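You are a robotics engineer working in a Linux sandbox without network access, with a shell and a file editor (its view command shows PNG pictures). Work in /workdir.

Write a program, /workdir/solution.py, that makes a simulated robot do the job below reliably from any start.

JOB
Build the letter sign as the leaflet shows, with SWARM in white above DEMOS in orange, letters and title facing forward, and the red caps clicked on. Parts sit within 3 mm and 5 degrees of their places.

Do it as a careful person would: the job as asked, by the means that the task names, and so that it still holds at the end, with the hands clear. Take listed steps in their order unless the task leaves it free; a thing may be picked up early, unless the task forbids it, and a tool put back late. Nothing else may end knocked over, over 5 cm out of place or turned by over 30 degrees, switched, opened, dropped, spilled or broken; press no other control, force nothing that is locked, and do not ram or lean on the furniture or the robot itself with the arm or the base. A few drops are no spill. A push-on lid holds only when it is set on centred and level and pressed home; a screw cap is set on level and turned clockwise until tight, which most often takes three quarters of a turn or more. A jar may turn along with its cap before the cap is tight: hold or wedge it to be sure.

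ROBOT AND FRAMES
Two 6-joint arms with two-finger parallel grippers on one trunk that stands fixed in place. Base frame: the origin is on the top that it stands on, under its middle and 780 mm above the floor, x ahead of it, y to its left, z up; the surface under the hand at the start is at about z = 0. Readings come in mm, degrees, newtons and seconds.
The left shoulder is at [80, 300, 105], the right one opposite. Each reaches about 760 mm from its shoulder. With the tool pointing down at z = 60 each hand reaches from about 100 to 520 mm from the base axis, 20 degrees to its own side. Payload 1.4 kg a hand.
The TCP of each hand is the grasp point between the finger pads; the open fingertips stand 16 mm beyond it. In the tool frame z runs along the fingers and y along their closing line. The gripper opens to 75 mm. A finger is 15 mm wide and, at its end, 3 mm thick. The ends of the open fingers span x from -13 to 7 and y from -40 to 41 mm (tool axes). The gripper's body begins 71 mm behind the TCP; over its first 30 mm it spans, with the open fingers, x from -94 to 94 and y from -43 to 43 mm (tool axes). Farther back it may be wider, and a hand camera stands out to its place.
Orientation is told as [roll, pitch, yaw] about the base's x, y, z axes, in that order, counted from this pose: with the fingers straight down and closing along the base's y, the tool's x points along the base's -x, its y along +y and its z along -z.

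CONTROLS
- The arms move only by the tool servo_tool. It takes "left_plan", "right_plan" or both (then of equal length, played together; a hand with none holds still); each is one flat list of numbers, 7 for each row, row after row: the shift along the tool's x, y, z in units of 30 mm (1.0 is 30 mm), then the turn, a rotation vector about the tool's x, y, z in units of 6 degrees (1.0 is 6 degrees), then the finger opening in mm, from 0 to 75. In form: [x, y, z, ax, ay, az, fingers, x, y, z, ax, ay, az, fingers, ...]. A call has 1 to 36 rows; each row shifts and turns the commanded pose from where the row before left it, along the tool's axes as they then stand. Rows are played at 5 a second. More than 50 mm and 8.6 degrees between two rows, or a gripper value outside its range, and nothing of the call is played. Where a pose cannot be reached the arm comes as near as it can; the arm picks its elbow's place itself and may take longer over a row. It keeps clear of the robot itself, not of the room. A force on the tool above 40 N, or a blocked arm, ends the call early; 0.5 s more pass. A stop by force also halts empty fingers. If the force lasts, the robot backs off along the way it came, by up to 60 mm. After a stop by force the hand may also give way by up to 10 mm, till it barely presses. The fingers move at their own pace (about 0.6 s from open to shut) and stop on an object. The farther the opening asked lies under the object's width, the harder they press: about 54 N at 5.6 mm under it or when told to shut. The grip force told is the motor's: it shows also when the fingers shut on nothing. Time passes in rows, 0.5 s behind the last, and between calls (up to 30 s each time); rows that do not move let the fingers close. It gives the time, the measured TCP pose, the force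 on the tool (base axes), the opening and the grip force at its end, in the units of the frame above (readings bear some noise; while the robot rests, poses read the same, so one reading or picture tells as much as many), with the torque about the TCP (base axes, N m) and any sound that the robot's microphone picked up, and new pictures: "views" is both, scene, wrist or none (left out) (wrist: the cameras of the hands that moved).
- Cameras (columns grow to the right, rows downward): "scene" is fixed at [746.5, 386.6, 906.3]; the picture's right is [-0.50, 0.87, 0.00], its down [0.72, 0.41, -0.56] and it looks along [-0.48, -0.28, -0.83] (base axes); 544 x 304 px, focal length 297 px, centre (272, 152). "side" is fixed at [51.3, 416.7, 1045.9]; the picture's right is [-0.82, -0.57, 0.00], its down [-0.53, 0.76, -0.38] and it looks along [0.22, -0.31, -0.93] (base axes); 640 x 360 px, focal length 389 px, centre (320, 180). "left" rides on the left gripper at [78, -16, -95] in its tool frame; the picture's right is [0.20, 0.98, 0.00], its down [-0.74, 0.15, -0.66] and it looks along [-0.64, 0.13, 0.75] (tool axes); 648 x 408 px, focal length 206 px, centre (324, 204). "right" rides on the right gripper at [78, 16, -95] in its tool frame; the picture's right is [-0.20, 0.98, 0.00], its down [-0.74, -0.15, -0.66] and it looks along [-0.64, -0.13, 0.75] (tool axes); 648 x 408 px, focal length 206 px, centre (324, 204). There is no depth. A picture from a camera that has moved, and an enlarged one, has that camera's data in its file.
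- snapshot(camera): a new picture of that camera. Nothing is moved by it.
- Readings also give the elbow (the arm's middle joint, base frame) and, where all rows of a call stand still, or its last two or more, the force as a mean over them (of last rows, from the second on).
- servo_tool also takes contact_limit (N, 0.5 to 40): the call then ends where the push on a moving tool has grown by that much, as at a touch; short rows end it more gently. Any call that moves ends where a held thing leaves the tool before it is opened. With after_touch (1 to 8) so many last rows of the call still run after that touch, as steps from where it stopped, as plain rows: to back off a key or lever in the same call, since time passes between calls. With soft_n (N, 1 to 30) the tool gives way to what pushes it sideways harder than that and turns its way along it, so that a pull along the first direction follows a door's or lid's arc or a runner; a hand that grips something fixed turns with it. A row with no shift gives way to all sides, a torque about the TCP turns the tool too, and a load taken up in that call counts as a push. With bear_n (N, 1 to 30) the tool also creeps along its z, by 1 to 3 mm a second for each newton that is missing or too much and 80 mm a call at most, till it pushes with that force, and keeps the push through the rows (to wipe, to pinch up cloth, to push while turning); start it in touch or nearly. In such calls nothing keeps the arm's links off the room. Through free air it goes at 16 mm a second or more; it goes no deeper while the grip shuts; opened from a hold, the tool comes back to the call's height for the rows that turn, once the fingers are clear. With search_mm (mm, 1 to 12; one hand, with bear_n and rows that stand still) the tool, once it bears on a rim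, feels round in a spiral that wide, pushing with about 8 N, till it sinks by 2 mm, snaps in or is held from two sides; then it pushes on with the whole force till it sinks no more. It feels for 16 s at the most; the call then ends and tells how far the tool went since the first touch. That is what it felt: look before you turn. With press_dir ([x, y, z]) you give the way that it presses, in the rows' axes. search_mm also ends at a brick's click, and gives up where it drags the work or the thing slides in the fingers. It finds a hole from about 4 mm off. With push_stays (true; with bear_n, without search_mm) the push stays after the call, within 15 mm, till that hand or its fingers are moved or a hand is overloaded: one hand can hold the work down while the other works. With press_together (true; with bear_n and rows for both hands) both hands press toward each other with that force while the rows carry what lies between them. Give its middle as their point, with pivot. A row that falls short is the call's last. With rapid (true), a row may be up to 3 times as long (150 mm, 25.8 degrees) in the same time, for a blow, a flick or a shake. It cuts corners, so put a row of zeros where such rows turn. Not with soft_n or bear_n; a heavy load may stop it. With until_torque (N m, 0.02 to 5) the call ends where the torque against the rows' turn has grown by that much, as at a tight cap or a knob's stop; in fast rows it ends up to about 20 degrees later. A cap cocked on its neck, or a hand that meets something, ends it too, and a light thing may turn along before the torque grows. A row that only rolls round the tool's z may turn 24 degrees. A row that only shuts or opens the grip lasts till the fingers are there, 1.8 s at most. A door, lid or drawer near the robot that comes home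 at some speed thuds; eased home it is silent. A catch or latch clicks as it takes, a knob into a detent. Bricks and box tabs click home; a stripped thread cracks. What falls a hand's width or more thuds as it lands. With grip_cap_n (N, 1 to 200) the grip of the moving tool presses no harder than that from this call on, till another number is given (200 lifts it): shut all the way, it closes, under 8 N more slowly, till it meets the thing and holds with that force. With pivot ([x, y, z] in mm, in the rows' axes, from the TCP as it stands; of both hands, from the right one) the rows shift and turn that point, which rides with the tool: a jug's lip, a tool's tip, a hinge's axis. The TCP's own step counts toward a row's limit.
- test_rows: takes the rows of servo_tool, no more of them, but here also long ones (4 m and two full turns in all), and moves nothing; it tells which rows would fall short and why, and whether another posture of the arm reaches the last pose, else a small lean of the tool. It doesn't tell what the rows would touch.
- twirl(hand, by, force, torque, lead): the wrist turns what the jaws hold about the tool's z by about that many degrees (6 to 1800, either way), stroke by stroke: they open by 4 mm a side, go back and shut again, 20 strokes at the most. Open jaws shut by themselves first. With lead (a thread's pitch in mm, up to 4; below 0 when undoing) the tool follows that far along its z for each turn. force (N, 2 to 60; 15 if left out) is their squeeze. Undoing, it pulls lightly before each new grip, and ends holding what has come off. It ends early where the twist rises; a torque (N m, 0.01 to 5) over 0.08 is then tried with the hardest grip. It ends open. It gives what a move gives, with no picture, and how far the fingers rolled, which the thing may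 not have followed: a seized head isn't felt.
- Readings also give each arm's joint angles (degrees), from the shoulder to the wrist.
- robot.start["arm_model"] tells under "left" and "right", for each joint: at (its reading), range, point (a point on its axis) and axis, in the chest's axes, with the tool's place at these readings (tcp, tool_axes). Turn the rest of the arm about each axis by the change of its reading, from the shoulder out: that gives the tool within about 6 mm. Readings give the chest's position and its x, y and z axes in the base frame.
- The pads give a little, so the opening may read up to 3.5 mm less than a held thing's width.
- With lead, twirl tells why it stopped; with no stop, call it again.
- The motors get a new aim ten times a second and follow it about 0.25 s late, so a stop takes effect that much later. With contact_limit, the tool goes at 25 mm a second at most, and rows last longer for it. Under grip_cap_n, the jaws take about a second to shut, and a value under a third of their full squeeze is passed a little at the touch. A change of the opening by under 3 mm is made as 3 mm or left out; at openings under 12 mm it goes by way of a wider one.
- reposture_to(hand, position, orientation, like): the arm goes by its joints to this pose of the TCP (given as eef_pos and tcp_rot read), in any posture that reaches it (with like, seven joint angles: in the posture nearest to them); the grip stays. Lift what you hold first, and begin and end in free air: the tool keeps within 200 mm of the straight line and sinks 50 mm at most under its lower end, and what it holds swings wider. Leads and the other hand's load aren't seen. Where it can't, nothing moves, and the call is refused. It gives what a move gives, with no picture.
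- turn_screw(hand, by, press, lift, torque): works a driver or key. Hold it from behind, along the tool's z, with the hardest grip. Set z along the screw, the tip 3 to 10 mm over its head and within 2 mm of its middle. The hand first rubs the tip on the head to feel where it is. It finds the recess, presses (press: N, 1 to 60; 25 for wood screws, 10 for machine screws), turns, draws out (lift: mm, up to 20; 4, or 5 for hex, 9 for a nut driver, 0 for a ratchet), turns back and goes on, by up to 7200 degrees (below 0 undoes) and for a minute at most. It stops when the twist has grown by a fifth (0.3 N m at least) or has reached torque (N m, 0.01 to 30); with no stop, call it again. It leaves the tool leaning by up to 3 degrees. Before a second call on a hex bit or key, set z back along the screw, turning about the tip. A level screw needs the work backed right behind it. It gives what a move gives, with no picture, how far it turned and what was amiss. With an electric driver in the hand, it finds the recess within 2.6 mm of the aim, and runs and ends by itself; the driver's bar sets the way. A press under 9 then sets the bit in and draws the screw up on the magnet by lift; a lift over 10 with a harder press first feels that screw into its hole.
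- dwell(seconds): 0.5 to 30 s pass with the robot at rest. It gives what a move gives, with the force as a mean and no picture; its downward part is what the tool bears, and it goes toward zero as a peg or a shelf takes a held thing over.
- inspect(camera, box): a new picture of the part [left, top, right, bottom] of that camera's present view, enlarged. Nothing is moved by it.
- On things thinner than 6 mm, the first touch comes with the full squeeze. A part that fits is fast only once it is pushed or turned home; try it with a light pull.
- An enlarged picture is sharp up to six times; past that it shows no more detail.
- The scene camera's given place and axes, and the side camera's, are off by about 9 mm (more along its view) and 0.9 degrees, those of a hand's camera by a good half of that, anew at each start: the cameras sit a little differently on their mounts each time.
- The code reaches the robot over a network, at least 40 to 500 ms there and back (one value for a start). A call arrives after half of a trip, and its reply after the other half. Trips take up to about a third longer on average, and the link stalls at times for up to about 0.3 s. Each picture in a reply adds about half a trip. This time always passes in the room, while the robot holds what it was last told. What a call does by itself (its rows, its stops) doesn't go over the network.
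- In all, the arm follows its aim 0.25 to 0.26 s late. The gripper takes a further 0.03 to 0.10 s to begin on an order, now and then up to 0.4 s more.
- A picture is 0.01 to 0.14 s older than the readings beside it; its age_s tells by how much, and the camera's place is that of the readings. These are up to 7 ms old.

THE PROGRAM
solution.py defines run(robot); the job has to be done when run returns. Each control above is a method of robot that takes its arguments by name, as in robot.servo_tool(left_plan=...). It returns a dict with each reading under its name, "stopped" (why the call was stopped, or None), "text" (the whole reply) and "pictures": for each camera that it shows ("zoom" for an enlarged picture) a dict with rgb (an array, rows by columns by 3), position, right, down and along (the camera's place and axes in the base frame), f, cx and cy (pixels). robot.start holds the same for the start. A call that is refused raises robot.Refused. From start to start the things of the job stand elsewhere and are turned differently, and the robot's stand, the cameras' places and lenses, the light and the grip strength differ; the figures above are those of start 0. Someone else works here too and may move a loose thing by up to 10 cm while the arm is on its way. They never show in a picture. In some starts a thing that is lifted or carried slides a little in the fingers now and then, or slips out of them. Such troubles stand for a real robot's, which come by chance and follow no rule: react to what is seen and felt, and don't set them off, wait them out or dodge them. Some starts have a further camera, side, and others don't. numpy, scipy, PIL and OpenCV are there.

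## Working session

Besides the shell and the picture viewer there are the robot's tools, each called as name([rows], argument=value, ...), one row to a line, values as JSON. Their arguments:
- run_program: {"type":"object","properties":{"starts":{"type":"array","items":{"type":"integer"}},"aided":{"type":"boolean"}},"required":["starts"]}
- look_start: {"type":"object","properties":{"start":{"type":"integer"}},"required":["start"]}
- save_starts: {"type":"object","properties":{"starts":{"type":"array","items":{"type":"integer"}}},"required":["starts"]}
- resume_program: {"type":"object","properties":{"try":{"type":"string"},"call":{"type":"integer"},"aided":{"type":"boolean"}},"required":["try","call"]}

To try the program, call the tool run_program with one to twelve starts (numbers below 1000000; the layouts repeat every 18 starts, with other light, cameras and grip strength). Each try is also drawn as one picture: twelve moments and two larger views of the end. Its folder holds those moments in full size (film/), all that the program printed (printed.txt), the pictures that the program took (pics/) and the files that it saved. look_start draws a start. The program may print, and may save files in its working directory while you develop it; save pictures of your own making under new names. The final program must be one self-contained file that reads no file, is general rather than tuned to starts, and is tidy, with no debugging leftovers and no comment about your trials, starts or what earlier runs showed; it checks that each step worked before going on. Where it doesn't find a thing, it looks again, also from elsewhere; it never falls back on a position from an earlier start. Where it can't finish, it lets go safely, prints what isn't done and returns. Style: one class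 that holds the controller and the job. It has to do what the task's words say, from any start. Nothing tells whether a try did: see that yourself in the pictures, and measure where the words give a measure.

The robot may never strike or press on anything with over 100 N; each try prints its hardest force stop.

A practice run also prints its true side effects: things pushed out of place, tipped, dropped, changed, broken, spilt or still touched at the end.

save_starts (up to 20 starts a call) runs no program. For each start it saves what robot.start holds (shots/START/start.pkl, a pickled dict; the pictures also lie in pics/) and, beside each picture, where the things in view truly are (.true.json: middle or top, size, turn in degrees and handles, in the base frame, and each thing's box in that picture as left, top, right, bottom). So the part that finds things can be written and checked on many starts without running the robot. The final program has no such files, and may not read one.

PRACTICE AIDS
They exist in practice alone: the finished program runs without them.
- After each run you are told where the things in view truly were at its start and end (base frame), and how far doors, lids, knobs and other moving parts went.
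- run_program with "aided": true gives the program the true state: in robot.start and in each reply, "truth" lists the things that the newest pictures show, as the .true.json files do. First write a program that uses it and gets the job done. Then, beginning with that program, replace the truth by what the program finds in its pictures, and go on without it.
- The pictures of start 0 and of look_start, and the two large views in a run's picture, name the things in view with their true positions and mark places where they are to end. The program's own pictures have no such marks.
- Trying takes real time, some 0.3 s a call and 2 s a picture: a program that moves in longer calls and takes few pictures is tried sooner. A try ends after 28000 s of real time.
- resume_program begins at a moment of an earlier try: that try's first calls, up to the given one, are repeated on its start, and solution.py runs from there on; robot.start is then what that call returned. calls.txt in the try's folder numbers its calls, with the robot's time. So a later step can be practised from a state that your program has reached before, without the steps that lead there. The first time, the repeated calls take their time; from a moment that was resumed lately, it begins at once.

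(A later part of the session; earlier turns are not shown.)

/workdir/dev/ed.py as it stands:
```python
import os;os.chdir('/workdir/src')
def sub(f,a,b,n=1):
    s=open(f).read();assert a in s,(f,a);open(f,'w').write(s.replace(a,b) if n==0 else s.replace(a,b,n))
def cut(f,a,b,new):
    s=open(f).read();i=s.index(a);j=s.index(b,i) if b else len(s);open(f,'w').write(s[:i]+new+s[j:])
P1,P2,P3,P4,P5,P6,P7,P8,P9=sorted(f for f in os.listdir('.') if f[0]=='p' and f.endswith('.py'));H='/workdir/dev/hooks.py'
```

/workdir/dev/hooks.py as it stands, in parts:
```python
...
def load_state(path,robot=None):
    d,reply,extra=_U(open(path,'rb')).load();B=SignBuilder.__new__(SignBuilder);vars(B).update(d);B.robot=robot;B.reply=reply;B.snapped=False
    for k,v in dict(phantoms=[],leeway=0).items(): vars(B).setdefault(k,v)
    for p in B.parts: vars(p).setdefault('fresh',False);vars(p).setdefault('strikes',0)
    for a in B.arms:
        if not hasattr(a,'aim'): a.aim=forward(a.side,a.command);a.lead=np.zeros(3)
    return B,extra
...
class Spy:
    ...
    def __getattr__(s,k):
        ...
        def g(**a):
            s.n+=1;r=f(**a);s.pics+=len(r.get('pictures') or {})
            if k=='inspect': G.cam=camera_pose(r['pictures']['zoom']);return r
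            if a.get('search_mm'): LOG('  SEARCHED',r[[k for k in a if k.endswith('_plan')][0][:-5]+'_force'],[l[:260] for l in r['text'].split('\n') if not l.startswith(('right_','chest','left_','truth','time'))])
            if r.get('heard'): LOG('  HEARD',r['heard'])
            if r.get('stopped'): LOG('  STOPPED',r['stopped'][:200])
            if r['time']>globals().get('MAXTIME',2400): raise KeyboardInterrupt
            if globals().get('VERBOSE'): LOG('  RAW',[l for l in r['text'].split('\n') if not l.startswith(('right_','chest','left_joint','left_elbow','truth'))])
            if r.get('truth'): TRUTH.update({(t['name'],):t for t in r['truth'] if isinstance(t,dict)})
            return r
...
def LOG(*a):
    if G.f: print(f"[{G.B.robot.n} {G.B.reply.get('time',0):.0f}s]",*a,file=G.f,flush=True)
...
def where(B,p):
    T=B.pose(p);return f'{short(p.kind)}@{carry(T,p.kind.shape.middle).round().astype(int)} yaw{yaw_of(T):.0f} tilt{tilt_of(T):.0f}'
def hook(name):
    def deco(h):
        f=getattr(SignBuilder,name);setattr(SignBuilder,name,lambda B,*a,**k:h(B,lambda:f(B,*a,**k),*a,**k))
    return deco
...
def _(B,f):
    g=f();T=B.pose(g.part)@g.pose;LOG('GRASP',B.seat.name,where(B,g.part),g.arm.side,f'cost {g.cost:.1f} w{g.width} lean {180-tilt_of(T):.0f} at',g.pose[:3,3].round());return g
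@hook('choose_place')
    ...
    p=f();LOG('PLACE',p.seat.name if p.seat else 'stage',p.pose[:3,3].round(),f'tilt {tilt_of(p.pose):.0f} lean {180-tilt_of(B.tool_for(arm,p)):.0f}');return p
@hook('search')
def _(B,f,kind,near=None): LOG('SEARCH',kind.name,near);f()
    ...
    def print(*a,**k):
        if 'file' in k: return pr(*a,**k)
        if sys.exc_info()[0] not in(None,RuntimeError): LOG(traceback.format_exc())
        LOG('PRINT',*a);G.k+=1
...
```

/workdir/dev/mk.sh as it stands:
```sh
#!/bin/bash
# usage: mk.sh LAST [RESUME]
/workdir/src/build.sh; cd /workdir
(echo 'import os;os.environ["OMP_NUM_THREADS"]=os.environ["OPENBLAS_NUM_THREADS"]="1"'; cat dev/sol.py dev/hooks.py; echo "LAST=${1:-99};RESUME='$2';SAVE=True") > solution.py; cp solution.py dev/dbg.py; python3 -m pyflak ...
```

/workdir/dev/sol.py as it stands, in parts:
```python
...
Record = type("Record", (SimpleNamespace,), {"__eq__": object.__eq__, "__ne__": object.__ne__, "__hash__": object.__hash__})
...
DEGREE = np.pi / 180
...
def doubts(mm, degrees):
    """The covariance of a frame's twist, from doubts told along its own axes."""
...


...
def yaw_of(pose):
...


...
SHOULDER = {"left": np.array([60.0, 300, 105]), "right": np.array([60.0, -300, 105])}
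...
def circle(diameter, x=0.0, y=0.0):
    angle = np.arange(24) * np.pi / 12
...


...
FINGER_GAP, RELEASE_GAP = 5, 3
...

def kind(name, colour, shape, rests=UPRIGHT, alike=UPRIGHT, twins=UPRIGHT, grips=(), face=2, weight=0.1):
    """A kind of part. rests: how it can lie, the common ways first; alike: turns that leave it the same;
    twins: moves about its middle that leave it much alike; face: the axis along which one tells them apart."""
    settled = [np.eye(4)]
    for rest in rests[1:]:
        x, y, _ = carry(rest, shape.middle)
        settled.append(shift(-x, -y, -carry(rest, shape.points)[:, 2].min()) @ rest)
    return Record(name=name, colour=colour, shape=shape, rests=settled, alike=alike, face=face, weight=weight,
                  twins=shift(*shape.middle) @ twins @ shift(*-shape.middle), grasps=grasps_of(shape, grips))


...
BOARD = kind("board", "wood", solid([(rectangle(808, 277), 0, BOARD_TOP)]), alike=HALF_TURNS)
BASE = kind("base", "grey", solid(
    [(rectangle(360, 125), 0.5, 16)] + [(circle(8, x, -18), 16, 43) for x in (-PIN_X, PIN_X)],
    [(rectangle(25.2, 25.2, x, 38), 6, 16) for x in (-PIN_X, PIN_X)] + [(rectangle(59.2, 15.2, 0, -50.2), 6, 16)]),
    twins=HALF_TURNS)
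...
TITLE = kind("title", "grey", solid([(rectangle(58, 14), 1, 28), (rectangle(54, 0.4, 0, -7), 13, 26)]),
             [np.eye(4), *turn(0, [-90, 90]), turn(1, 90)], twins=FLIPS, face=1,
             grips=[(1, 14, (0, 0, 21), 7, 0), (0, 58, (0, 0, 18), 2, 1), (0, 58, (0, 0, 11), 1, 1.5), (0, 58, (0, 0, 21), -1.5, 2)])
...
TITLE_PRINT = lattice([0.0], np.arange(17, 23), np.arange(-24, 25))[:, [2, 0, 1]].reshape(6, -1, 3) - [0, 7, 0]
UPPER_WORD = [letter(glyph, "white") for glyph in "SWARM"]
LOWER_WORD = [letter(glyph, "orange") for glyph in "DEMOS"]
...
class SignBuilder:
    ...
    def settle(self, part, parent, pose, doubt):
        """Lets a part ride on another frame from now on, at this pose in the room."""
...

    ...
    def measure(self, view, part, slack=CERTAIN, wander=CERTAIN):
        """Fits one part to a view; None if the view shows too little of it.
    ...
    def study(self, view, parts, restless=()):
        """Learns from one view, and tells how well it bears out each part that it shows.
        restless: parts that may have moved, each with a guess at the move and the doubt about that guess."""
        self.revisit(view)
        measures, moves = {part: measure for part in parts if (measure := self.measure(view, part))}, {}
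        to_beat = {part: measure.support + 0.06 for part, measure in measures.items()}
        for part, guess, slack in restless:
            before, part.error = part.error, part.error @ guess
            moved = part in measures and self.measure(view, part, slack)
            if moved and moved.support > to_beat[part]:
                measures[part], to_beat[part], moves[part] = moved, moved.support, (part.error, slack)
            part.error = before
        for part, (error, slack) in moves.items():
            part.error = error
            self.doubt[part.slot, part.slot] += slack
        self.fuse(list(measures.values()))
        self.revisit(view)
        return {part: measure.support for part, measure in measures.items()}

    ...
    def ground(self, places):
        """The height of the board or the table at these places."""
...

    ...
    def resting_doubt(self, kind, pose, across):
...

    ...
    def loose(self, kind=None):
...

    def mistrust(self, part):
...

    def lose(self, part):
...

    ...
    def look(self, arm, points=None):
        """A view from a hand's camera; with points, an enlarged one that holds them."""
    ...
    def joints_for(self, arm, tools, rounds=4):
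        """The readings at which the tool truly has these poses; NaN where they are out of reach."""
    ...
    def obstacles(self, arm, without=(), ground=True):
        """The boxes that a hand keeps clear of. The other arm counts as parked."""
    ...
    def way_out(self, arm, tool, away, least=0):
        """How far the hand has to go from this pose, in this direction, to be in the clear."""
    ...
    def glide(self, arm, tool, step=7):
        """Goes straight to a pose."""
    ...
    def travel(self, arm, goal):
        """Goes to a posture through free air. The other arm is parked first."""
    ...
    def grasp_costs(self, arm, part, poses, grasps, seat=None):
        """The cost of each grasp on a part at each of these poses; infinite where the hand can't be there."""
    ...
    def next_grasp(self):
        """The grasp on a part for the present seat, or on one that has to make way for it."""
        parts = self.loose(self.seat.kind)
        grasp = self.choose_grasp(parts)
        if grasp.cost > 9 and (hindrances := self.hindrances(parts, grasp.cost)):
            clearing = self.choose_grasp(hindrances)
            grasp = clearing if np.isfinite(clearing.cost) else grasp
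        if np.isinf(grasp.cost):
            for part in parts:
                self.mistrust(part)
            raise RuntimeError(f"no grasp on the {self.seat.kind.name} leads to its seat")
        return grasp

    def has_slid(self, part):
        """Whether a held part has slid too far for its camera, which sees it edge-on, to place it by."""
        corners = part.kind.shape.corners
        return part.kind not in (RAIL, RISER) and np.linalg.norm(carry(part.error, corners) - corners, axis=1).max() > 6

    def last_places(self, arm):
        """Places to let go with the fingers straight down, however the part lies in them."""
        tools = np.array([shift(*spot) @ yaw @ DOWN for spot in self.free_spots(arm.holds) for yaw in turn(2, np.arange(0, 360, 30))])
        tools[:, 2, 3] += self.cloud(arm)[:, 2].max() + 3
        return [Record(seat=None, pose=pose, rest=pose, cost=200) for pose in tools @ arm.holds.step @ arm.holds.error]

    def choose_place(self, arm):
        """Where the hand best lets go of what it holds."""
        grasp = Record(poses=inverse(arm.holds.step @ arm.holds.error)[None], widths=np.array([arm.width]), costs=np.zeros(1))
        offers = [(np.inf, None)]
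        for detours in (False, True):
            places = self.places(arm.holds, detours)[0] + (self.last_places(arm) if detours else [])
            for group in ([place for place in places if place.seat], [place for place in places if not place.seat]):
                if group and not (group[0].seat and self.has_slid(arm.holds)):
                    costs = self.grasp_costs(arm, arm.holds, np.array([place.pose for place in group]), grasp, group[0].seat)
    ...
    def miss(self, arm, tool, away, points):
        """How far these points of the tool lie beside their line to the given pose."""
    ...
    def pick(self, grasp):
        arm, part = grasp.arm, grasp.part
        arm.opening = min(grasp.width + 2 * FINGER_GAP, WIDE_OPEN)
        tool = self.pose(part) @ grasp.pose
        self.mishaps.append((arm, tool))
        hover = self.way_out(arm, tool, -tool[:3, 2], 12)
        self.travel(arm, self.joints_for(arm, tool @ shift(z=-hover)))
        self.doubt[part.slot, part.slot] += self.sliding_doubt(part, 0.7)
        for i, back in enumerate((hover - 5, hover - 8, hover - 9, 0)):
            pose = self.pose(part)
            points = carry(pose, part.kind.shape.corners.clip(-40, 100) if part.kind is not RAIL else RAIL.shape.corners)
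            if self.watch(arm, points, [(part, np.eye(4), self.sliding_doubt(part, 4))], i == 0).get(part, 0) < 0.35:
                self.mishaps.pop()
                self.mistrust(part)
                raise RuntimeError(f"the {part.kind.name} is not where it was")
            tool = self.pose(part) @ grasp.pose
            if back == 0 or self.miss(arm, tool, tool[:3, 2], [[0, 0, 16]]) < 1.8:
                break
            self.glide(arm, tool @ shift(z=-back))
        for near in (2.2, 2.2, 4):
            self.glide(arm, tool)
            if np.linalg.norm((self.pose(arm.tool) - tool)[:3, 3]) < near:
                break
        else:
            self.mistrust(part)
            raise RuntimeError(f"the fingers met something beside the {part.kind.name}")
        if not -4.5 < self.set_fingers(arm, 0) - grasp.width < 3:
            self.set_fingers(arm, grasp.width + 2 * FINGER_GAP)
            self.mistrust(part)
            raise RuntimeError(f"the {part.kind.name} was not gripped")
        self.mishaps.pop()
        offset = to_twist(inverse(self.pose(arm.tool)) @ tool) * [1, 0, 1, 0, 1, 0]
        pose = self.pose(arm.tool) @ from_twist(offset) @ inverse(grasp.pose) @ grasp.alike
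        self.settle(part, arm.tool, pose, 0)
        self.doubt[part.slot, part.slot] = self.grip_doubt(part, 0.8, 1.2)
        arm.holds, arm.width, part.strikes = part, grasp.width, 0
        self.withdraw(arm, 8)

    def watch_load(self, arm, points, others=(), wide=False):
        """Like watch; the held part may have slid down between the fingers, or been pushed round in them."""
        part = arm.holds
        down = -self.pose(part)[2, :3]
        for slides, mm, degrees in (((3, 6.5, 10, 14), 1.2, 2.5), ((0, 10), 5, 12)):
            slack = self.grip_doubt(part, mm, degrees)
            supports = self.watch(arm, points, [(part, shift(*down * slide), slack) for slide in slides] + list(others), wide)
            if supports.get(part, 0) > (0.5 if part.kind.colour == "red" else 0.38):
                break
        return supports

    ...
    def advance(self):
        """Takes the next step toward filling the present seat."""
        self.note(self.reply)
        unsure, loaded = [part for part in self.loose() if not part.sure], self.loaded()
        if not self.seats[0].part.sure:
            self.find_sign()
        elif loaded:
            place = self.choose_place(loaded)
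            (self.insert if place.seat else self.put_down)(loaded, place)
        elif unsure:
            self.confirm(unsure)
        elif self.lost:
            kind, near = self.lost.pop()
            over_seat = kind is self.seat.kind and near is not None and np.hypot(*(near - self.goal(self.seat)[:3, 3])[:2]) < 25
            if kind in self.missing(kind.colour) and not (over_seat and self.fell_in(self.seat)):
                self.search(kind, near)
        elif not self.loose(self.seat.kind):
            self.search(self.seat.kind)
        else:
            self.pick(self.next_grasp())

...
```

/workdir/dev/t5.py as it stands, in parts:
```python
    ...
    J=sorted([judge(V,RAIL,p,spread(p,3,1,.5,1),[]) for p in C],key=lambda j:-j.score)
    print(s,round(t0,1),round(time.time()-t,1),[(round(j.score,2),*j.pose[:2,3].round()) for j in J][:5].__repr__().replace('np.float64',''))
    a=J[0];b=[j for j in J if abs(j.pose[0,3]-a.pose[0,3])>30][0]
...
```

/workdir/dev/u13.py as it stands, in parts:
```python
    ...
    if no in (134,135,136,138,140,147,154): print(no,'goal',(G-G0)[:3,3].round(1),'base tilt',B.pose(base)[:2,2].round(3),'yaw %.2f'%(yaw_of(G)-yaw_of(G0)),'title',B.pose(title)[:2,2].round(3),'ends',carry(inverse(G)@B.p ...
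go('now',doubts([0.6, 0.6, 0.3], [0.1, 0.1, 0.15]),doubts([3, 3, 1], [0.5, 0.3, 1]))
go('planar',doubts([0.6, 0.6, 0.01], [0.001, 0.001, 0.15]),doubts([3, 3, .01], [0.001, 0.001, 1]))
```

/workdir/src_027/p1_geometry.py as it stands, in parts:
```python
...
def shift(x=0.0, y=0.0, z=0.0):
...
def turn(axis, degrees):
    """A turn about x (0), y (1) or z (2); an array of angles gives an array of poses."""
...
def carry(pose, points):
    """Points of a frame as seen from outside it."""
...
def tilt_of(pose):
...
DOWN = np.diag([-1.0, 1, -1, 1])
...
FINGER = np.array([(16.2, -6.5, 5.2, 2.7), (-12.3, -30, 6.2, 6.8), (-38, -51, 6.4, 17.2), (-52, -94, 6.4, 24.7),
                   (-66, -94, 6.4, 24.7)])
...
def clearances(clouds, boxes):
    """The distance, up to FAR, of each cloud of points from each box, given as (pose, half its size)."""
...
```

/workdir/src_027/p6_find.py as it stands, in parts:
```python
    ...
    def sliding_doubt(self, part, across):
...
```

View /workdir/v/a.png

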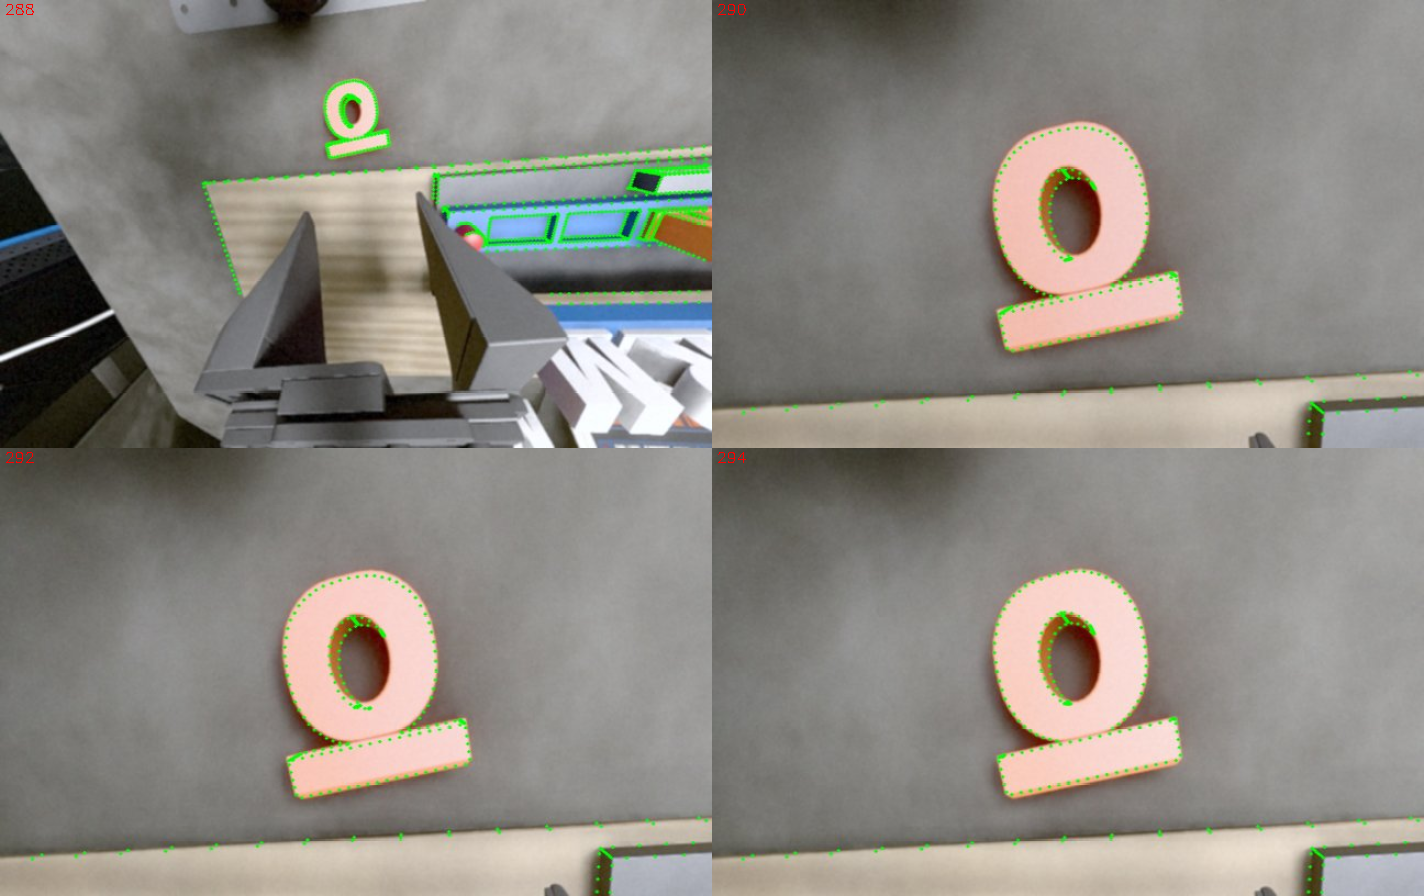

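```bash
cd /workdir/dev; cat > e_.py <<'E'
from ed import *
sub(P9,"doubts([0.6, 0.6, 0.3], [0.1, 0.1, 0.15])","doubts([0.6, 0.6, 0.15], [0.02, 0.02, 0.15])")
sub(P9,"doubts([3, 3, 1], [0.5, 0.3, 1])","self.sliding_doubt(base, 3)")
sub(P5,"to_beat = {part: measure.support + 0.06 for part, measure in measures.items()}",
 "to_beat = {part: measure.support + (0.15 if part.kind is BASE else 0.06) for part, measure in measures.items()}")
sub(P9,"""        for i, back in enumerate((hover - 5, hover - 8, hover - 9, 0)):
""","""        near = min(hover, 48)
        for i, back in enumerate((near - 5, near - 8, near - 9, 0)):
""")
sub(P9,"if back == 0 or self.miss(arm, tool, tool[:3, 2], [[0, 0, 16]]) < 1.8:","if back == 0 or (self.miss(arm, tool, tool[:3, 2], [[0, 0, 16]]) < 1.8 and (i or hover < 56)):")
sub(P9,"for near in (2.2, 2.2, 4):","for tolerance in (2.2, 2.2, 4):")
sub(P9,"[:3, 3]) < near:","[:3, 3]) < tolerance:")
sub(P9,"arm.holds, arm.width, part.strikes = part, grasp.width, 0","arm.holds, arm.width, part.strikes, part.origin = part, grasp.width, 0, pose")
sub(P8,'''"""Places to let go with the fingers straight down, however the part lies in them."""''','''"""Where the held part came from, and places to let go with the fingers straight down, however it lies in them."""''')
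sub(P8,"        return [Record(seat=None, pose=pose, rest=pose, cost=200) for pose in tools @ arm.holds.step @ arm.holds.error]",
"""        return [Record(seat=None, pose=pose, rest=pose, cost=150 if pose is arm.holds.origin else 200)
                for pose in [arm.holds.origin, *tools @ arm.holds.step @ arm.holds.error]]""")
sub(H,"if r.get('stopped'): LOG('  STOPPED',r['stopped'][:200])","if r.get('stopped'): LOG('  STOPPED',r['stopped'][:200],{k:v for k,v in r.items() if k.endswith(('_force','_moment','eef_pos'))})")
E
python3 e_.py; cat ../src/p6_find.py
```

```text
    # ------------------------------------------------------------ finding the parts

    def ground(self, places):
        """The height of the board or the table at these places."""
        if self.board is None:
            return np.full(np.shape(places)[:-1], BOARD_TOP)
        local = carry(inverse(self.pose(self.board)), np.asarray(places)[..., :2] @ np.eye(2, 3))
        return BOARD_TOP * (abs(local[..., :2]) < BOARD.shape.size[:2] / 2).all(-1)

    def on_edge(self, kind, pose):
        """Whether a part may lean on the board's edge: it reaches over the board, but its middle hardly does."""
        corners = carry(pose, kind.shape.corners + 3 * np.sign(kind.shape.corners - kind.shape.middle))
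        support = carry(pose, kind.shape.middle)[:2] + circle(max(8, kind.shape.radius / 4))
        return kind not in (RAIL, BOARD) and self.ground(corners).max() > self.ground(support).min()

    def resting_doubt(self, kind, pose, across):
        reach = kind.shape.radius
        askew = max(rest[2, :3] @ pose[2, :3] for rest in kind.rests) < 0.99 and kind is not CAP
        height, tilt = (3, 250 / reach) if askew or self.on_edge(kind, pose) else (0.7, 40 / reach)
        return spread(pose, across, height, tilt, across * 60 / max(reach, 25))

    def sliding_doubt(self, part, across):
        reach = max(part.kind.shape.radius, 25)
        return spread(self.pose(part), across, 0.2, 10 / reach, across * 60 / reach)

    def lay_down(self, part, pose, across):
        """Takes a part as lying loose here: exactly flat if it nearly is, away from the board's edge."""
        kind, doubt = part.kind, self.resting_doubt(part.kind, pose, across)
        middle = carry(pose, kind.shape.middle)
        for rest in kind.rests[:3]:
            level = pose @ inverse(rest)
            if tilt_of(level) < 3 and level[2, 3] < BOARD_TOP + 5 and not self.on_edge(kind, pose):
                pose = shift(*middle[:2], 0 if kind is BOARD else self.ground(middle)) @ turn(2, yaw_of(level)) @ rest
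                doubt = spread(pose, across, 0.1, 4 / kind.shape.radius, across * 60 / max(kind.shape.radius, 25))
                break
        self.settle(part, None, pose, doubt)

    def crowded(self, points, margin=0):
        """Which points lie in a known part."""
        return clearances(points.reshape(-1, 1, 3), self.part_boxes()).min(1, initial=FAR).reshape(points.shape[:-1]) < margin

    def plausible(self, kind, pose):
        """Whether a part at this pose lies in free room before the leaflet, and not where a false find did."""
        middle = carry(pose, kind.shape.middle)
        behind = self.board and self.board.sure and carry(inverse(self.site), middle)[1] > BOARD.shape.size[1] / 2 + 5
        false = any(other is kind and np.linalg.norm(place - middle) < 12 for other, place in self.phantoms)
        return not behind and not false and self.crowded(carry(pose, kind.shape.core[:50])).mean() < 0.13

    def candidates(self, kind, tiles, rests, count):
        """The likeliest poses of a kind of part, from a coarse search. tiles: (place, its views)."""
        step = min(15, np.degrees(6 / np.linalg.norm(kind.shape.size[:2] / 2)))
        poses = np.concatenate([turn(2, np.arange(0, 360 / (1 if i else len(kind.alike)), step)) @ rest
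                                for i, rest in enumerate(kind.rests[:rests])])
        found, kept = [], []
        for place, views in tiles:
            there = shift(*place, 0 if kind is BOARD else self.ground(place)) @ poses
            scores = sum(worth * votes(view, kind, there) for view, worth in views)
            scores /= sum(worth for _, worth in views) + 0.3
            found += [(scores[i].max(), shift(*TILE_PLACES[scores[i].argmax()]) @ there[i])
                      for i in np.argsort(-scores.max(1))[:3]]
        for _, pose in sorted(found, key=lambda entry: -entry[0]):
            marks = carry(pose @ np.array(kind.alike), kind.shape.middle + np.diag(kind.shape.size) / 2)
            if all(abs(marks - other).max((1, 2)).min() > 12 for other, _ in kept) and self.plausible(kind, pose):
                kept.append((marks[0], pose))
            if len(kept) == count:
                break
        return [pose for _, pose in kept]

    def seek(self, views, wanted, places, rests, least):
        """Finds what it can of the wanted parts, which are of one colour, in the tiles at these places."""
        big, others, tiles = wanted[0].shape.radius > 100, self.bodies([self.board]), []
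        probes = places[:, None] @ np.eye(2, 3) + lattice([-10, 0, 10], [-10, 0, 10], [12, 20, 36])
        coloured = mean_map(views, probes, wanted[0].colour) * ~self.crowded(probes, 3)
        for place in places[(coloured.max(1) > 0.5) | (wanted[0] is BOARD)]:
            tiles.append((place, best_views(views, np.r_[place, 25] + lattice(*[[-20, 20]] * 3), 7 if big else 4)))
        tiles = [tile for tile in tiles if tile[1]]
        finds = [self.appraise(views, kind, pose, others)
                 for kind in {kind.name: kind for kind in wanted}.values()
                 for pose in self.candidates(kind, tiles, rests, 3 + 2 * wanted.count(kind) + 2 * rests)]
        return self.adopt(finds, wanted, least)

    def carve(self, views, colour, cells):
        """Those of the cells that have this colour in most of the views that show them."""
        others, count, coloured = self.bodies([self.board]), 0.7, 0
        for view in views:
            rgb = sample(view.image, pixels(view, carry(inverse(view.pose), cells)))
            shown = in_sight(view, cells, others)
            count, coloured = count + shown, coloured + shown * likeness(rgb, colour) * (1 - likeness(rgb, "wood"))
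        return cells[coloured / count > 0.5]

    def tumble(self, views, kind, middle):
        """Fits of a part that lies any way round, with its middle near this place."""
        others = self.bodies([self.board])
        views = best_views(views, middle + lattice(*[[-0.4, 0, 0.4]] * 3) * kind.shape.radius, 5, others)
        poses = np.tile(shift(*middle), (5000, 1, 1))
        poses[:, :3, :3], poses[:, 2, 3] = Rotation.random(5000, CHANCE).as_matrix(), CHANCE.normal(middle[2], 4, 5000)
        if not views:
            return []
        for keep in (60, 30, 14):
            scores = np.vstack([sum(worth * votes(view, kind, batch @ shift(*-kind.shape.middle)) for view, worth in views)
                                for batch in np.array_split(poses, 8)])
            leaders = [shift(*TILE_PLACES[scores[i].argmax()]) @ poses[i] for i in np.argsort(-scores.max(1))[:keep]]
            poses = np.array([pose @ from_twist(twist) for pose in leaders
                              for twist in CHANCE.normal(size=(20, 6)) * [2, 2, 2, 0.1, 0.1, 0.1]])
        return [judge([view for view, _ in views], kind, pose @ shift(*-kind.shape.middle), doubts(2.5, 5), others)
                for pose in leaders]

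    def rummage(self, views, kind, places):
        """Seeks a part that may lie on other parts or lean on them, where its colour fills some room."""
        cells = places[:, None] @ np.eye(2, 3) + lattice(*[[-11, -4, 4, 11]] * 2, np.arange(8, 140, 7))
        cells = cells[mean_map(views, cells, kind.colour) > 0.25]
        cells, radius = cells[~self.crowded(cells, 2)], kind.shape.radius
        for _ in range(3):
            if not len(cells) or not len(cells := self.carve(views, kind.colour, cells)):
                break
            peak = cells[cKDTree(cells).query_ball_point(cells, radius * 0.6, return_length=True).argmax()]
            near = np.linalg.norm(cells - peak, axis=1) < radius
            views = views + self.sweep(cells[near], 3)
            lump, cells = self.carve(views, kind.colour, cells[near]), cells[~near]
            if len(lump) > radius / 4 and (found := self.adopt(self.tumble(views, kind, lump.mean(0)), [kind], 0.25)):
                return found
        return []

    def add_part(self, kind, pose, fresh):
        """sure: its pose can be relied on; fresh: not confirmed yet; strikes: how often it could not be picked up."""
        self.parts.append(self.add_frame(None, pose, 0, kind=kind, sure=not fresh, fresh=fresh, strikes=0))
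        return self.parts[-1]

    def adopt(self, finds, wanted, least):
        """Takes the best of these finds as the wanted parts, still to be confirmed."""
        wanted, found = list(wanted), []
        for find in sorted(finds, key=lambda find: -find.score):
            if find.score > least and find.kind in wanted and self.plausible(find.kind, find.pose):
                wanted.remove(find.kind)
                found.append(self.add_part(find.kind, find.pose, fresh=True))
                self.lay_down(found[-1], find.pose, 2)
        return found

    def appraise(self, views, kind, pose, others):
        """Judges a candidate. One on the board's edge may tilt to suit the pictures, so it counts for less."""
        chosen = [view for view, _ in best_views(views, carry(pose, kind.shape.core[:30]), 5, others)]
        find = judge(chosen, kind, pose, self.resting_doubt(kind, pose, 3), others)
        find.score -= 0.04 * self.on_edge(kind, find.pose)
        return find

    def identify(self, part, views, least):
        """Settles which of the parts that look alike this is and which way round it lies, or drops it."""
        others, pose = self.bodies([part, self.board]), self.pose(part)
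        views = [view for view, _ in best_views(views, carry(pose, part.kind.shape.core[:30]), 6, others)]
        kinds = [kind for kind in LETTERS if kind.colour == part.kind.colour] if part.kind in LETTERS else [part.kind]
        poses = pose @ part.kind.twins
        if part.kind is CAP:
            poses = self.cap_poses(pose)
        best = max((judge(views, kind, twin, self.resting_doubt(kind, twin, 1.5), others)
                    for kind in kinds for twin in poses if kind is CAP or twin[2, 2] > -0.7), key=lambda find: find.merit)
        suspect = part.strikes >= 3 or (part.fresh and part.kind is TITLE)
        if best.merit > 40 or (best.score > least and not suspect):
            part.kind, part.sure, part.fresh = best.kind, True, False
            self.lay_down(part, best.pose, 1)
            return
        if part.fresh or suspect:
            self.phantoms.append((part.kind, carry(pose, part.kind.shape.middle)))
        self.lose(part)

    def cap_poses(self, pose):
        """All the ways that a cap can rest at about this place."""
        middle = carry(pose, CAP.shape.middle)
        there = shift(*middle[:2], self.ground(middle))
        return [pose, there, there @ CAP.rests[2], *(there @ turn(2, np.arange(0, 360, 30)) @ CAP.rests[1])]

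    def missing(self, colour):
        wanted = [kind for kind in KIT if kind.colour == colour]
        for part in self.parts:
            if part.kind in wanted:
                wanted.remove(part.kind)
        return wanted

    def tiles(self, margin, step=TILE):
        """Places on the board and up to this margin beside it or in front of it."""
        places = lattice(np.arange(110, 560, step), np.arange(-700, 900, step))
        across, back, _ = carry(inverse(self.site), places @ np.eye(2, 3)).T
        length, depth, _ = BOARD.shape.size / 2
        return places[(abs(across) < length + margin) & (back < depth) & (back > -depth - 4 * margin)]

    def survey(self):
        """Looks the table over, calibrates the arms and finds the parts."""
        views, self.parts, self.board, self.floor = [], [], None, PARTS_HEIGHT
        for arm in self.arms:
            arm.gains = 1
            if arm.command is None:
                self.rejoin(arm, arm.joints - [0, 22, 0, 0, 0, 0])
        for arm, inward in zip(self.arms, (-1, 1)):
            for joints in ([12, -8, 0, -14, 15, 0], [35, 0, -8, -12, 0, -40]):
                self.travel(arm, np.array(joints) * [inward, 1, 1, 1, inward, inward])
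                views.append(self.look(arm))
        grid = ground_grid(10) + [0, 0, 15]
        self.site[1, 3] = np.average(grid[..., 1], weights=mean_map(views, grid, "blue") ** 2 + 1e-6)
        self.half_width = 590
        points = np.pad(self.tiles(25, 50), ((0, 0), (0, 1)), constant_values=25) + [25, 0, 0]
        for arm in self.arms[::-1]:
            views += self.tour([arm], points, None, 7, 0.25)
            own = [view for view in views if view.arm is arm]
            arm.lens.mount, arm.gains = find_mount(own), white_balance(own)
            for view in own:
                view.mount, view.image = arm.lens.mount, view.image * arm.gains
                mask_hand(view)
        self.find_large_parts(views)
        self.find_small_parts(views)
        self.floor = 0
        self.confirm([part for part in self.parts if not part.sure])
        self.lost = [(kind, None) for colour in COLOURS for kind in self.missing(colour)] + self.lost

    def find_large_parts(self, views):
        self.align_views(views)
        places = lattice(np.arange(120, 510, TILE), np.arange(-450, 660, TILE))
        rails = self.seek(views, [RAIL] * 2, places, 1, 0.2)
        if not rails:
            raise RuntimeError("the rails are not in sight")
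        doubt = self.doubt.copy()
        self.calibrate(views, 1)
        self.doubt = doubt
        for view in views:
            self.revisit(view)
        middle = np.mean([self.pose(rail)[:2, 3] for rail in rails], 0)
        self.board, = self.seek(views, [BOARD], places[(abs(places - middle + [85, 0]) < [50, 80]).all(1)], 1, 0.1)
        self.seats[0].part, = self.seek(views, [BASE], places[(abs(places - middle + [140, 0]) < [150, 170]).all(1)], 1, 0.1)
        self.refine(views, 1)
        for part in (*rails, self.seats[0].part):
            self.identify(part, views, 0.1)
        self.refine(views, 1)
        self.board.sure, pose = True, self.pose(self.board)
        self.site = pose @ HALF_TURNS[int(pose[0, 1] < 0)]

    def find_small_parts(self, views):
        """The plain title is easily mistaken, so it is sought last, when all the ways it can lie compete."""
        for rests, least, margin in ((1, 0.42, 0), (1, 0.32, 25), (3, 0.25, 25)):
            for colour in ("orange", "red", "white", "grey"):
                if wanted := [kind for kind in self.missing(colour) if kind is not TITLE or rests > 1]:
                    self.seek(views, wanted, self.tiles(margin), rests, least)
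        self.calibrate(views, 1)

    def refine(self, views, rounds):
        self.calibrate(views, rounds)
        for view in views:
            self.study(view, self.parts)

    def close_ups(self, parts):
        """Takes up to three enlarged pictures of each of these parts."""
        poses = np.array([self.pose(part) for part in parts])
        middles = np.array([carry(pose, part.kind.shape.middle) for part, pose in zip(parts, poses)])
        faces = np.array([pose[:3, part.kind.face] for part, pose in zip(parts, poses)])
        albums = [[] for _ in parts]
        for view in self.tour(self.arms, middles, faces, len(parts) + 2, 0.75):
            self.study(view, self.parts)
            for part, album, gain in zip(parts, albums, view.gains):
                if gain > 0.04 and len(album) < 3:
                    album.append(self.look(view.arm, carry(self.pose(part), part.kind.shape.corners)))
                    self.study(album[-1], self.parts)
        return albums

    def confirm(self, parts):
        for part, album in zip(parts, self.close_ups(parts)):
            self.identify(part, album, 0.3)

    def sweep(self, places, count):
        """Views of these points, or of these places on the table, from above all that may stand there."""
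        points, views = np.pad(places[::len(places) // 100 + 1], ((0, 0), (0, 3 - places.shape[1])), constant_values=25), []
        self.floor = SIGN_HEIGHT
        for view in self.tour(self.arms, points, None, count, 0.25):
            self.study(view, self.parts)
            views.append(view)
        self.floor = 0
        return views

    def find_sign(self):
        """Finds the base anew, with all that is on it."""
        base, group = self.seats[0].part, [seat.part for seat in self.seats if seat.part]
        before, places = self.pose(base), self.tiles(80)
        places = places[np.linalg.norm(places - before[:2, 3], axis=1) < 140]
        self.parts = [part for part in self.parts if part not in group]
        try:
            views = self.sweep(places, 6)
            found = self.seek(views, [BASE], places, 1, 0.12)
        finally:
            self.parts = [part for part in self.parts if part.kind is not BASE] + group
        if not found:
            raise RuntimeError("the sign is not in sight")
        self.lay_down(base, max(self.pose(found[0]) @ BASE.twins, key=lambda pose: pose[:3, 0] @ before[:3, 0]), 3)
        for view in views * 2:
            self.study(view, self.parts)
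        base.sure = True

    def search(self, kind, near=None):
        """Looks for a missing part, first round the place where it was lost, then all over the table."""
        views, count_before = [], self.missing(kind.colour).count(kind)
        for reach, count, margin in ((140, 4, 60), (280, 5, 60), (None, 12, 25), (None, 12, 80))[2 * (near is None):]:
            places = self.tiles(margin)
            if reach:
                places = places[np.linalg.norm(places - near[:2], axis=1) < reach]
            if not len(places):
                continue
            views += self.sweep(places, count)
            for rests, least in ((1, 0.4), (5, 0.25), (None, None))[kind is TITLE:3 - (kind is RAIL)]:
                found = self.seek(views, self.missing(kind.colour), places, rests, least) if rests else self.rummage(views, kind, places)
                if found:
                    lost = list(self.lost)
                    self.confirm(found)
                    self.lost = lost
                if self.missing(kind.colour).count(kind) < count_before:
                    return
        self.phantoms = []
        raise RuntimeError(f"no {kind.name} is in sight")

    def loose(self, kind=None):
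        return [part for part in self.parts if part.parent is None and (part.kind is kind if kind else part.kind not in (BOARD, BASE))]

    def mistrust(self, part):
        part.sure, part.strikes = False, part.strikes + 1

    def lose(self, part):
        self.lost.append((part.kind, self.pose(part)[:3, 3]))
        self.parts.remove(part)

    # ------------------------------------------------------------ looking

    def look(self, arm, points=None):
        """A view from a hand's camera; with points, an enlarged one that holds them."""
        self.note(self.reply)
        whole = np.array(arm.lens.mask.shape[::-1])
        corner, size = 0 * whole, whole
        if points is not None:
            local = carry(inverse(self.pose(arm.tool) @ arm.lens.mount), points)
            spots = pixels(arm.lens, local)
            share = max((np.ptp(spots, axis=0) / whole).max() * 1.25, arm.lens.focus / local[:, 2].mean() / 3.2)
            size = whole * np.clip(share, 0.2, 1)
            corner = ((spots.min(0) + spots.max(0) - size) / 2).clip(0, whole - size)
        picture = self.robot.inspect(camera=arm.side, box=[int(edge) for edge in (*corner, *corner + size)])["pictures"]["zoom"]
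        view = open_view(picture, arm=arm, joints=arm.joints, mount=arm.lens.mount, opening=self.reply[arm.side + "_opening"])
        view.image *= arm.gains
        mask_hand(view)
        self.revisit(view)
        return view

    def tour(self, arms, points, faces, count, fade):
        """Yields views that show these points well and from ever new sides. fade: how far one view meets a point's need."""
        arms = [arm for arm in arms if not arm.holds]
        need, each = np.ones((len(points), 6)), np.arange(len(points))
        cameras = {arm: self.tools_at(arm, arm.vantages) @ arm.lens.mount for arm in arms}
        worths = {arm: view_worth(arm.lens, cameras[arm], points, faces) for arm in arms}
        for _ in range(count):
            self.note(self.reply)
            offers = []
            for arm, (worth, sides) in worths.items():
                ease = np.exp(-abs(arm.vantages - arm.joints).max(1) / 300) * (1 if arm is self.busy else 0.6)
                for _ in range(4):
                    best = np.argsort(-(worth * need[each, sides]).sum(1) * ease)[:40]
                    hands = carry(self.tools_at(arm, arm.vantages[best]), skin_at(WIDE_OPEN))
                    room = np.minimum(clearances(hands, self.obstacles(arm)).min(1), hands[..., 2].min(1) - self.floor)
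                    worth[best] *= room[:, None] > 25
                    rays = unit(cameras[arm][best, None, :3, 3] - points)[:, :, None] * np.arange(40, 130, 20)[:, None]
                    open_lines = clearances((points[:, None] + rays).reshape(-1, 5, 3), self.part_boxes()).min(1, initial=FAR) > 3
                    worth[best] *= open_lines.reshape(len(best), -1)
                    gains = worth[best] * need[each, sides[best]]
                    offers += [(gain.sum() * ease[i], arm, i, gain) for i, gain in zip(best, gains)]
            _, arm, chosen, gains = max(offers, key=lambda offer: offer[0])
            if gains.max() < 0.08:
                return
            worth, sides = (table[chosen, :, None] for table in worths[arm])
            need *= (1 - fade * worth) * (1 - 0.75 * worth * np.cos((np.arange(6) - sides) * np.pi / 3).clip(0) ** 2)
            worth[:] = 0
            arm.opening = WIDE_OPEN
            self.travel(arm, arm.vantages[chosen])
            view = self.look(arm)
            view.gains = gains
            yield view
```

```bash
cd /workdir/dev; cat > e_.py <<'E'
from ed import *
cut(P8,"        if np.isinf(grasp.cost):\n            for part in parts:","    def has_slid",'''        return grasp

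    def choose_push(self, part):
        """A straight push with the shut fingertips that takes a part to where it can be gripped."""
        pose, shape, offers = self.pose(part), part.kind.shape, [Record(cost=np.inf)]
        points, middle = carry(pose, shape.core[:60]), carry(pose, shape.middle)
        for yaw, length in itertools.product(turn(2, np.arange(0, 360, 15)), (45, 90)):
            way = yaw[:3, 0]
            slid = np.array([shift(*way * gone) @ pose for gone in np.linspace(10, length, 6)])
            if clearances(carry(slid, shape.core[:60]), self.obstacles(self.busy, [part])).min() < 0:
                continue
            start = middle + way * (((points - middle) @ way).min() - 16)
            start[2] = self.ground(middle) + 6
            tips = np.array([shift(*start + way * gone) @ yaw for gone in np.linspace(0, length + 12, 4)])
            ahead = min(self.grasp_costs(arm, part, slid[-1:], part.kind.grasps).min() for arm in self.arms)
            for arm in self.arms:
                costs = self.grasp_costs(arm, part, tips, PUSHERS).max(0) + ahead
                offers.append(Record(cost=costs.min(), arm=arm, tools=tips @ PUSHERS.poses[costs.argmin()], pose=slid[-1]))
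        return min(offers, key=lambda offer: offer.cost)

''')
sub(P2,"def kind(name,",'''def pushers():
    """The tool's poses with the shut fingertips at the origin, leaning all ways but toward x."""
    poses = np.array([turn(2, side) @ turn(1, lean) @ turn(2, roll) @ DOWN @ shift(z=-FINGER[0, 0])
                      for side in range(90, 271, 30) for lean in (10, 25, 40, 55) for roll in range(0, 360, 45)])
    return Record(poses=poses, widths=np.full(len(poses), -2 * FINGER_GAP), costs=np.zeros(len(poses)))


def kind(name,''')
sub(P2,"UPPER_WORD = [","PUSHERS = pushers()\nUPPER_WORD = [")
sub(P9,"    def watch_load(self",'''    def shove(self, part):
        """Pushes a part out of a place where it can't be gripped."""
        push = self.choose_push(part)
        if np.isfinite(push.cost):
            arm, start = push.arm, push.tools[0]
            arm.opening = 0
            self.travel(arm, self.joints_for(arm, start @ shift(z=-self.way_out(arm, start, -start[:3, 2], 12))))
            self.study(self.look(arm), self.parts)
            self.glide(arm, start)
            self.glide(arm, push.tools[-1], 5)
            self.glide(arm, push.tools[-1] @ shift(z=-30))
            self.settle(part, None, push.pose, self.resting_doubt(part.kind, push.pose, 5))
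            self.lose(part)

    def fetch(self):
        """Picks up a part for the present seat, or one that has to make way for it."""
        grasp = self.next_grasp()
        if np.isfinite(grasp.cost):
            return self.pick(grasp)
        for part in self.loose(self.seat.kind):
            self.mistrust(part)
        if grasp.part.strikes >= 3:
            self.shove(grasp.part)
        raise RuntimeError(f"no grasp on the {self.seat.kind.name} leads to its seat")

    def watch_load(self''')
sub(P9,"            self.pick(self.next_grasp())","            self.fetch()")
sub(H,"@hook('search')","""@hook('choose_push')
def _(B,f,part):
    p=f();LOG('PUSH',where(B,part),p.cost,*([p.arm.side,p.tools[[0,-1],:3,3].round().tolist(),'lean',round(180-tilt_of(p.tools[0])),p.tools[0,:3,:3].round(1).tolist()] if p.cost<1e9 else []));return p
@hook('search')""")
sub(H,"g=f();T=B.pose(g.part)@g.pose;LOG(","g=f();T=B.pose(g.part)@g.pose;LOG(")
E
python3 e_.py; ./mk.sh 99; grep -n "def skin_at" -A22 ../src/p1_geometry.py; grep -n "^FINGER\|^DOWN" -A2 ../src/p1_geometry.py
cat > u14.py <<'E'
from rep import *
import time
B,_=load_state('/workdir/runs/027_start47/state1.pkl');B.seat=B.seats[1]
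t=[p for p in B.parts if p.kind is TITLE][0]
for d in ((0,0),(-12,-58),(-5,-40)):
    T=t.step.copy();t.step=shift(*d)@T
    for lw in (0,1.4):
        B.leeway=lw;t0=time.time();p=B.choose_push(t)
        print(where(B,t),lw,p.cost,*([p.arm.side,p.tools[[0,-1],:3,3].round().tolist(),'lean',round(180-tilt_of(p.tools[0])),p.tools[0,:3,:3].round(1).tolist()] if p.cost<1e9 else []),time.time()-t0)
    t.step=T
E
python3 u14.py
```

```text
254:def skin_at(opening):
255-    return SKIN + SKIN_MOVES * np.asarray(opening)[..., None, None]
256-
257-
258-def clearances(clouds, boxes):
259-    """The distance, up to FAR, of each cloud of points from each box, given as (pose, half its size)."""
260-    points = clouds.reshape(-1, 3).astype("f4")
261-    x, y, z = points.T.copy()
262-    least = np.full((len(boxes), len(clouds)), FAR)
263-    for row, (pose, half) in zip(least, boxes):
264-        middle, reach = pose[:3, 3].tolist(), (abs(pose[:3, :3]) @ half + FAR).tolist()
265-        near = np.flatnonzero((z < middle[2] + reach[2]) & (abs(x - middle[0]) < reach[0]) & (abs(y - middle[1]) < reach[1]))
266-        gaps = abs((points[near] - middle) @ pose[:3, :3]).T - np.reshape(half, (3, 1))
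267-        np.minimum.at(row, near // clouds.shape[1], np.linalg.norm(gaps.clip(0), axis=0) + gaps.max(0).clip(None, 0))
268-    return least.T
125:DOWN = np.diag([-1.0, 1, -1, 1])
126-SHOULDER = {"left": np.array([60.0, 300, 105]), "right": np.array([60.0, -300, 105])}
127-JOINT_SIGN = {"left": np.array([-1, 1, 1, 1, 1, 1]), "right": np.array([1, 1, 1, 1, -1, -1])}
--
229:FINGER = np.array([(16.2, -6.5, 5.2, 2.7), (-12.3, -30, 6.2, 6.8), (-38, -51, 6.4, 17.2), (-52, -94, 6.4, 24.7),
230-                   (-66, -94, 6.4, 24.7)])
231-WIDE_OPEN = 75
title@[ 145 -257    7] yaw92 tilt90 0 inf 0.42533349990844727
title@[ 145 -257    7] yaw92 tilt90 1.4 inf 0.4362185001373291
title@[ 133 -315    7] yaw92 tilt90 0 inf 0.3341789245605469
title@[ 133 -315    7] yaw92 tilt90 1.4 inf 0.33559441566467285
title@[ 140 -297    7] yaw92 tilt90 0 inf 0.39923548698425293
title@[ 140 -297    7] yaw92 tilt90 1.4 inf 0.40798449516296387
```

```bash
cd /workdir/dev; cat > u14.py <<'E'
from rep import *
import time
B,_=load_state('/workdir/runs/027_start47/state1.pkl');B.seat=B.seats[1];self=B
print([where(B,p) for p in B.parts if B.pose(p)[1,3]<-100 or p.kind is BOARD])
part=[p for p in B.parts if p.kind is TITLE][0]
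part.step=shift(-12,-58)@part.step;B.leeway=1.4
pose, shape= self.pose(part), part.kind.shape
points, middle = carry(pose, shape.core[:60]), carry(pose, shape.middle)
for yaw, length in itertools.product(turn(2, np.arange(0, 360, 15)), (45, 90,140)):
    way = yaw[:3, 0]
    slid = np.array([shift(*way * gone) @ pose for gone in np.linspace(10, length, 6)])
    c=clearances(carry(slid, shape.core[:60]), self.obstacles(self.busy, [part])).min()
    if c<0: continue
    start = middle + way * (((points - middle) @ way).min() - 16)
    start[2] = self.ground(middle) + 6
    tips = np.array([shift(*start + way * gone) @ yaw for gone in np.linspace(0, length + 12, 4)])
    ahead = [self.grasp_costs(arm, part, slid[-1:], part.kind.grasps).min().round(1) for arm in self.arms]
    print(round(yaw_of(yaw)),length,c.round(1),'ahead',ahead,[ (np.isfinite(c:=self.grasp_costs(arm, part, tips, PUSHERS)).sum(1),c.max(0).min().round(1)) for arm in self.arms])
E
python3 u14.py | sed 's/np.float64//g;s/array//g'
```

```text
['board@[304  41   3] yaw90 tilt0', 'oE@[ 202 -222   33] yaw-88 tilt0', 'oO@[ 346 -295   33] yaw-124 tilt0', 'wA@[ 335 -214   33] yaw90 tilt0', 'wS@[ 284 -237   33] yaw-135 tilt0', 'riser@[ 411 -289   55] yaw0 tilt0', 'riser@[ 411 -214   55] yaw0 tilt0', 'title@[ 145 -257    7] yaw92 tilt90']
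75 45 2.0 ahead [(inf), (inf)] [(([0, 0, 0, 0]), (inf)), (([0, 1, 1, 0]), (inf))]
90 45 2.0 ahead [(inf), (inf)] [(([0, 0, 0, 0]), (inf)), (([6, 5, 1, 0]), (inf))]
90 90 2.0 ahead [(inf), (inf)] [(([0, 0, 0, 0]), (inf)), (([6, 1, 0, 1]), (inf))]
90 140 2.0 ahead [(4.1), (2.7)] [(([0, 0, 0, 0]), (inf)), (([6, 0, 1, 0]), (inf))]
-90 45 2.0 ahead [(inf), (inf)] [(([0, 0, 0, 0]), (inf)), (([0, 0, 0, 0]), (inf))]
-90 90 2.0 ahead [(inf), (2.1)] [(([0, 0, 0, 0]), (inf)), (([0, 0, 2, 5]), (inf))]
-90 140 2.0 ahead [(inf), (2.0)] [(([0, 0, 0, 0]), (inf)), (([ 0,  0,  5, 27]), (inf))]
-75 45 2.0 ahead [(inf), (12.3)] [(([0, 0, 0, 0]), (inf)), (([0, 0, 0, 0]), (inf))]
-75 90 2.0 ahead [(inf), (2.0)] [(([0, 0, 0, 0]), (inf)), (([ 0,  0,  2, 11]), (inf))]
-75 140 2.0 ahead [(inf), (2.0)] [(([0, 0, 0, 0]), (inf)), (([ 0,  0, 11, 43]), (inf))]
```

```bash
cd /workdir/dev; cat > e_.py <<'E'
from ed import *
cut(P8,"    def choose_push(self","    def has_slid",'''    def choose_push(self, part):
        """A straight push with the shut fingertips that takes a part to where it can be gripped."""
        pose, core, offers = self.pose(part), part.kind.shape.core[:60], [Record(cost=np.inf)]
        middle = carry(pose, part.kind.shape.middle)
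        for way, length in itertools.product(circle(2) @ np.eye(2, 3), (45, 90, 140)):
            slid = np.array([shift(*way * gone) @ pose for gone in np.linspace(10, length, 6)])
            if clearances(carry(slid, core), self.obstacles(self.busy, [part])).min() < 0:
                continue
            tips = middle + np.outer(((carry(pose, core) - middle) @ way).min() + np.linspace(-16, length - 4, 6), way)
            tips[:, 2] = self.ground(middle) + 7
            ahead = min(self.grasp_costs(arm, part, slid[-1:], part.kind.grasps).min() for arm in self.arms)
            for arm in self.arms if np.isfinite(ahead) else ():
                poses = np.array([shift(*tip) @ turn(2, np.arctan2(*(tip - SHOULDER[arm.side])[1::-1]) / DEGREE) for tip in tips])
                costs = np.maximum(self.grasp_costs(arm, None, poses[:1], PUSHERS), self.grasp_costs(arm, part, poses, PUSHERS)).max(0)
                offers.append(Record(cost=costs.min() + ahead, arm=arm, tools=poses @ PUSHERS.poses[costs.argmin()], pose=slid[-1]))
        return min(offers, key=lambda offer: offer.cost)

''')
sub(P2,"leaning all ways but toward x.","leaning all ways.")
sub(P2,"for side in range(90, 271, 30) for lean in (10, 25, 40, 55) for roll in range(0, 360, 45)]","for side in range(0, 360, 30) for lean in range(10, 61, 10) for roll in range(0, 360, 20)]")
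sub(P9,"""            self.glide(arm, start)
            self.glide(arm, push.tools[-1], 5)
            self.glide(arm, push.tools[-1] @ shift(z=-30))
""","""            for tool in (*push.tools, push.tools[-1] @ shift(z=-30)):
                self.glide(arm, tool)
""")
E
python3 e_.py; ./mk.sh 99
cat > u14.py <<'E'
from rep import *
import time
B,_=load_state('/workdir/runs/027_start47/state1.pkl');B.seat=B.seats[1]
t=[p for p in B.parts if p.kind is TITLE][0]
for d in ((0,0),(-12,-58),(-5,-40)):
    T=t.step.copy();t.step=shift(*d)@T
    for lw in (0,1.4):
        B.leeway=lw;t0=time.time();p=B.choose_push(t)
        print(where(B,t),lw,p.cost,*([p.arm.side,p.tools[[0,-1],:3,3].round().tolist(),'lean',round(180-tilt_of(p.tools[0])),p.tools[0,:3,:3].round(1).tolist(),B.joints_for(p.arm,p.tools[[0,-1]]).round().tolist()] if p.cost<1e9 else []),time.time()-t0)
    t.step=T
E
python3 u14.py
```

```text
title@[ 145 -257    7] yaw92 tilt90 0 inf 3.3283259868621826
title@[ 145 -257    7] yaw92 tilt90 1.4 inf 3.757200241088867
title@[ 133 -315    7] yaw92 tilt90 0 inf 1.912034273147583
title@[ 133 -315    7] yaw92 tilt90 1.4 inf 2.2447259426116943
title@[ 140 -297    7] yaw92 tilt90 0 inf 1.6353113651275635
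title@[ 140 -297    7] yaw92 tilt90 1.4 inf 2.0096688270568848
```

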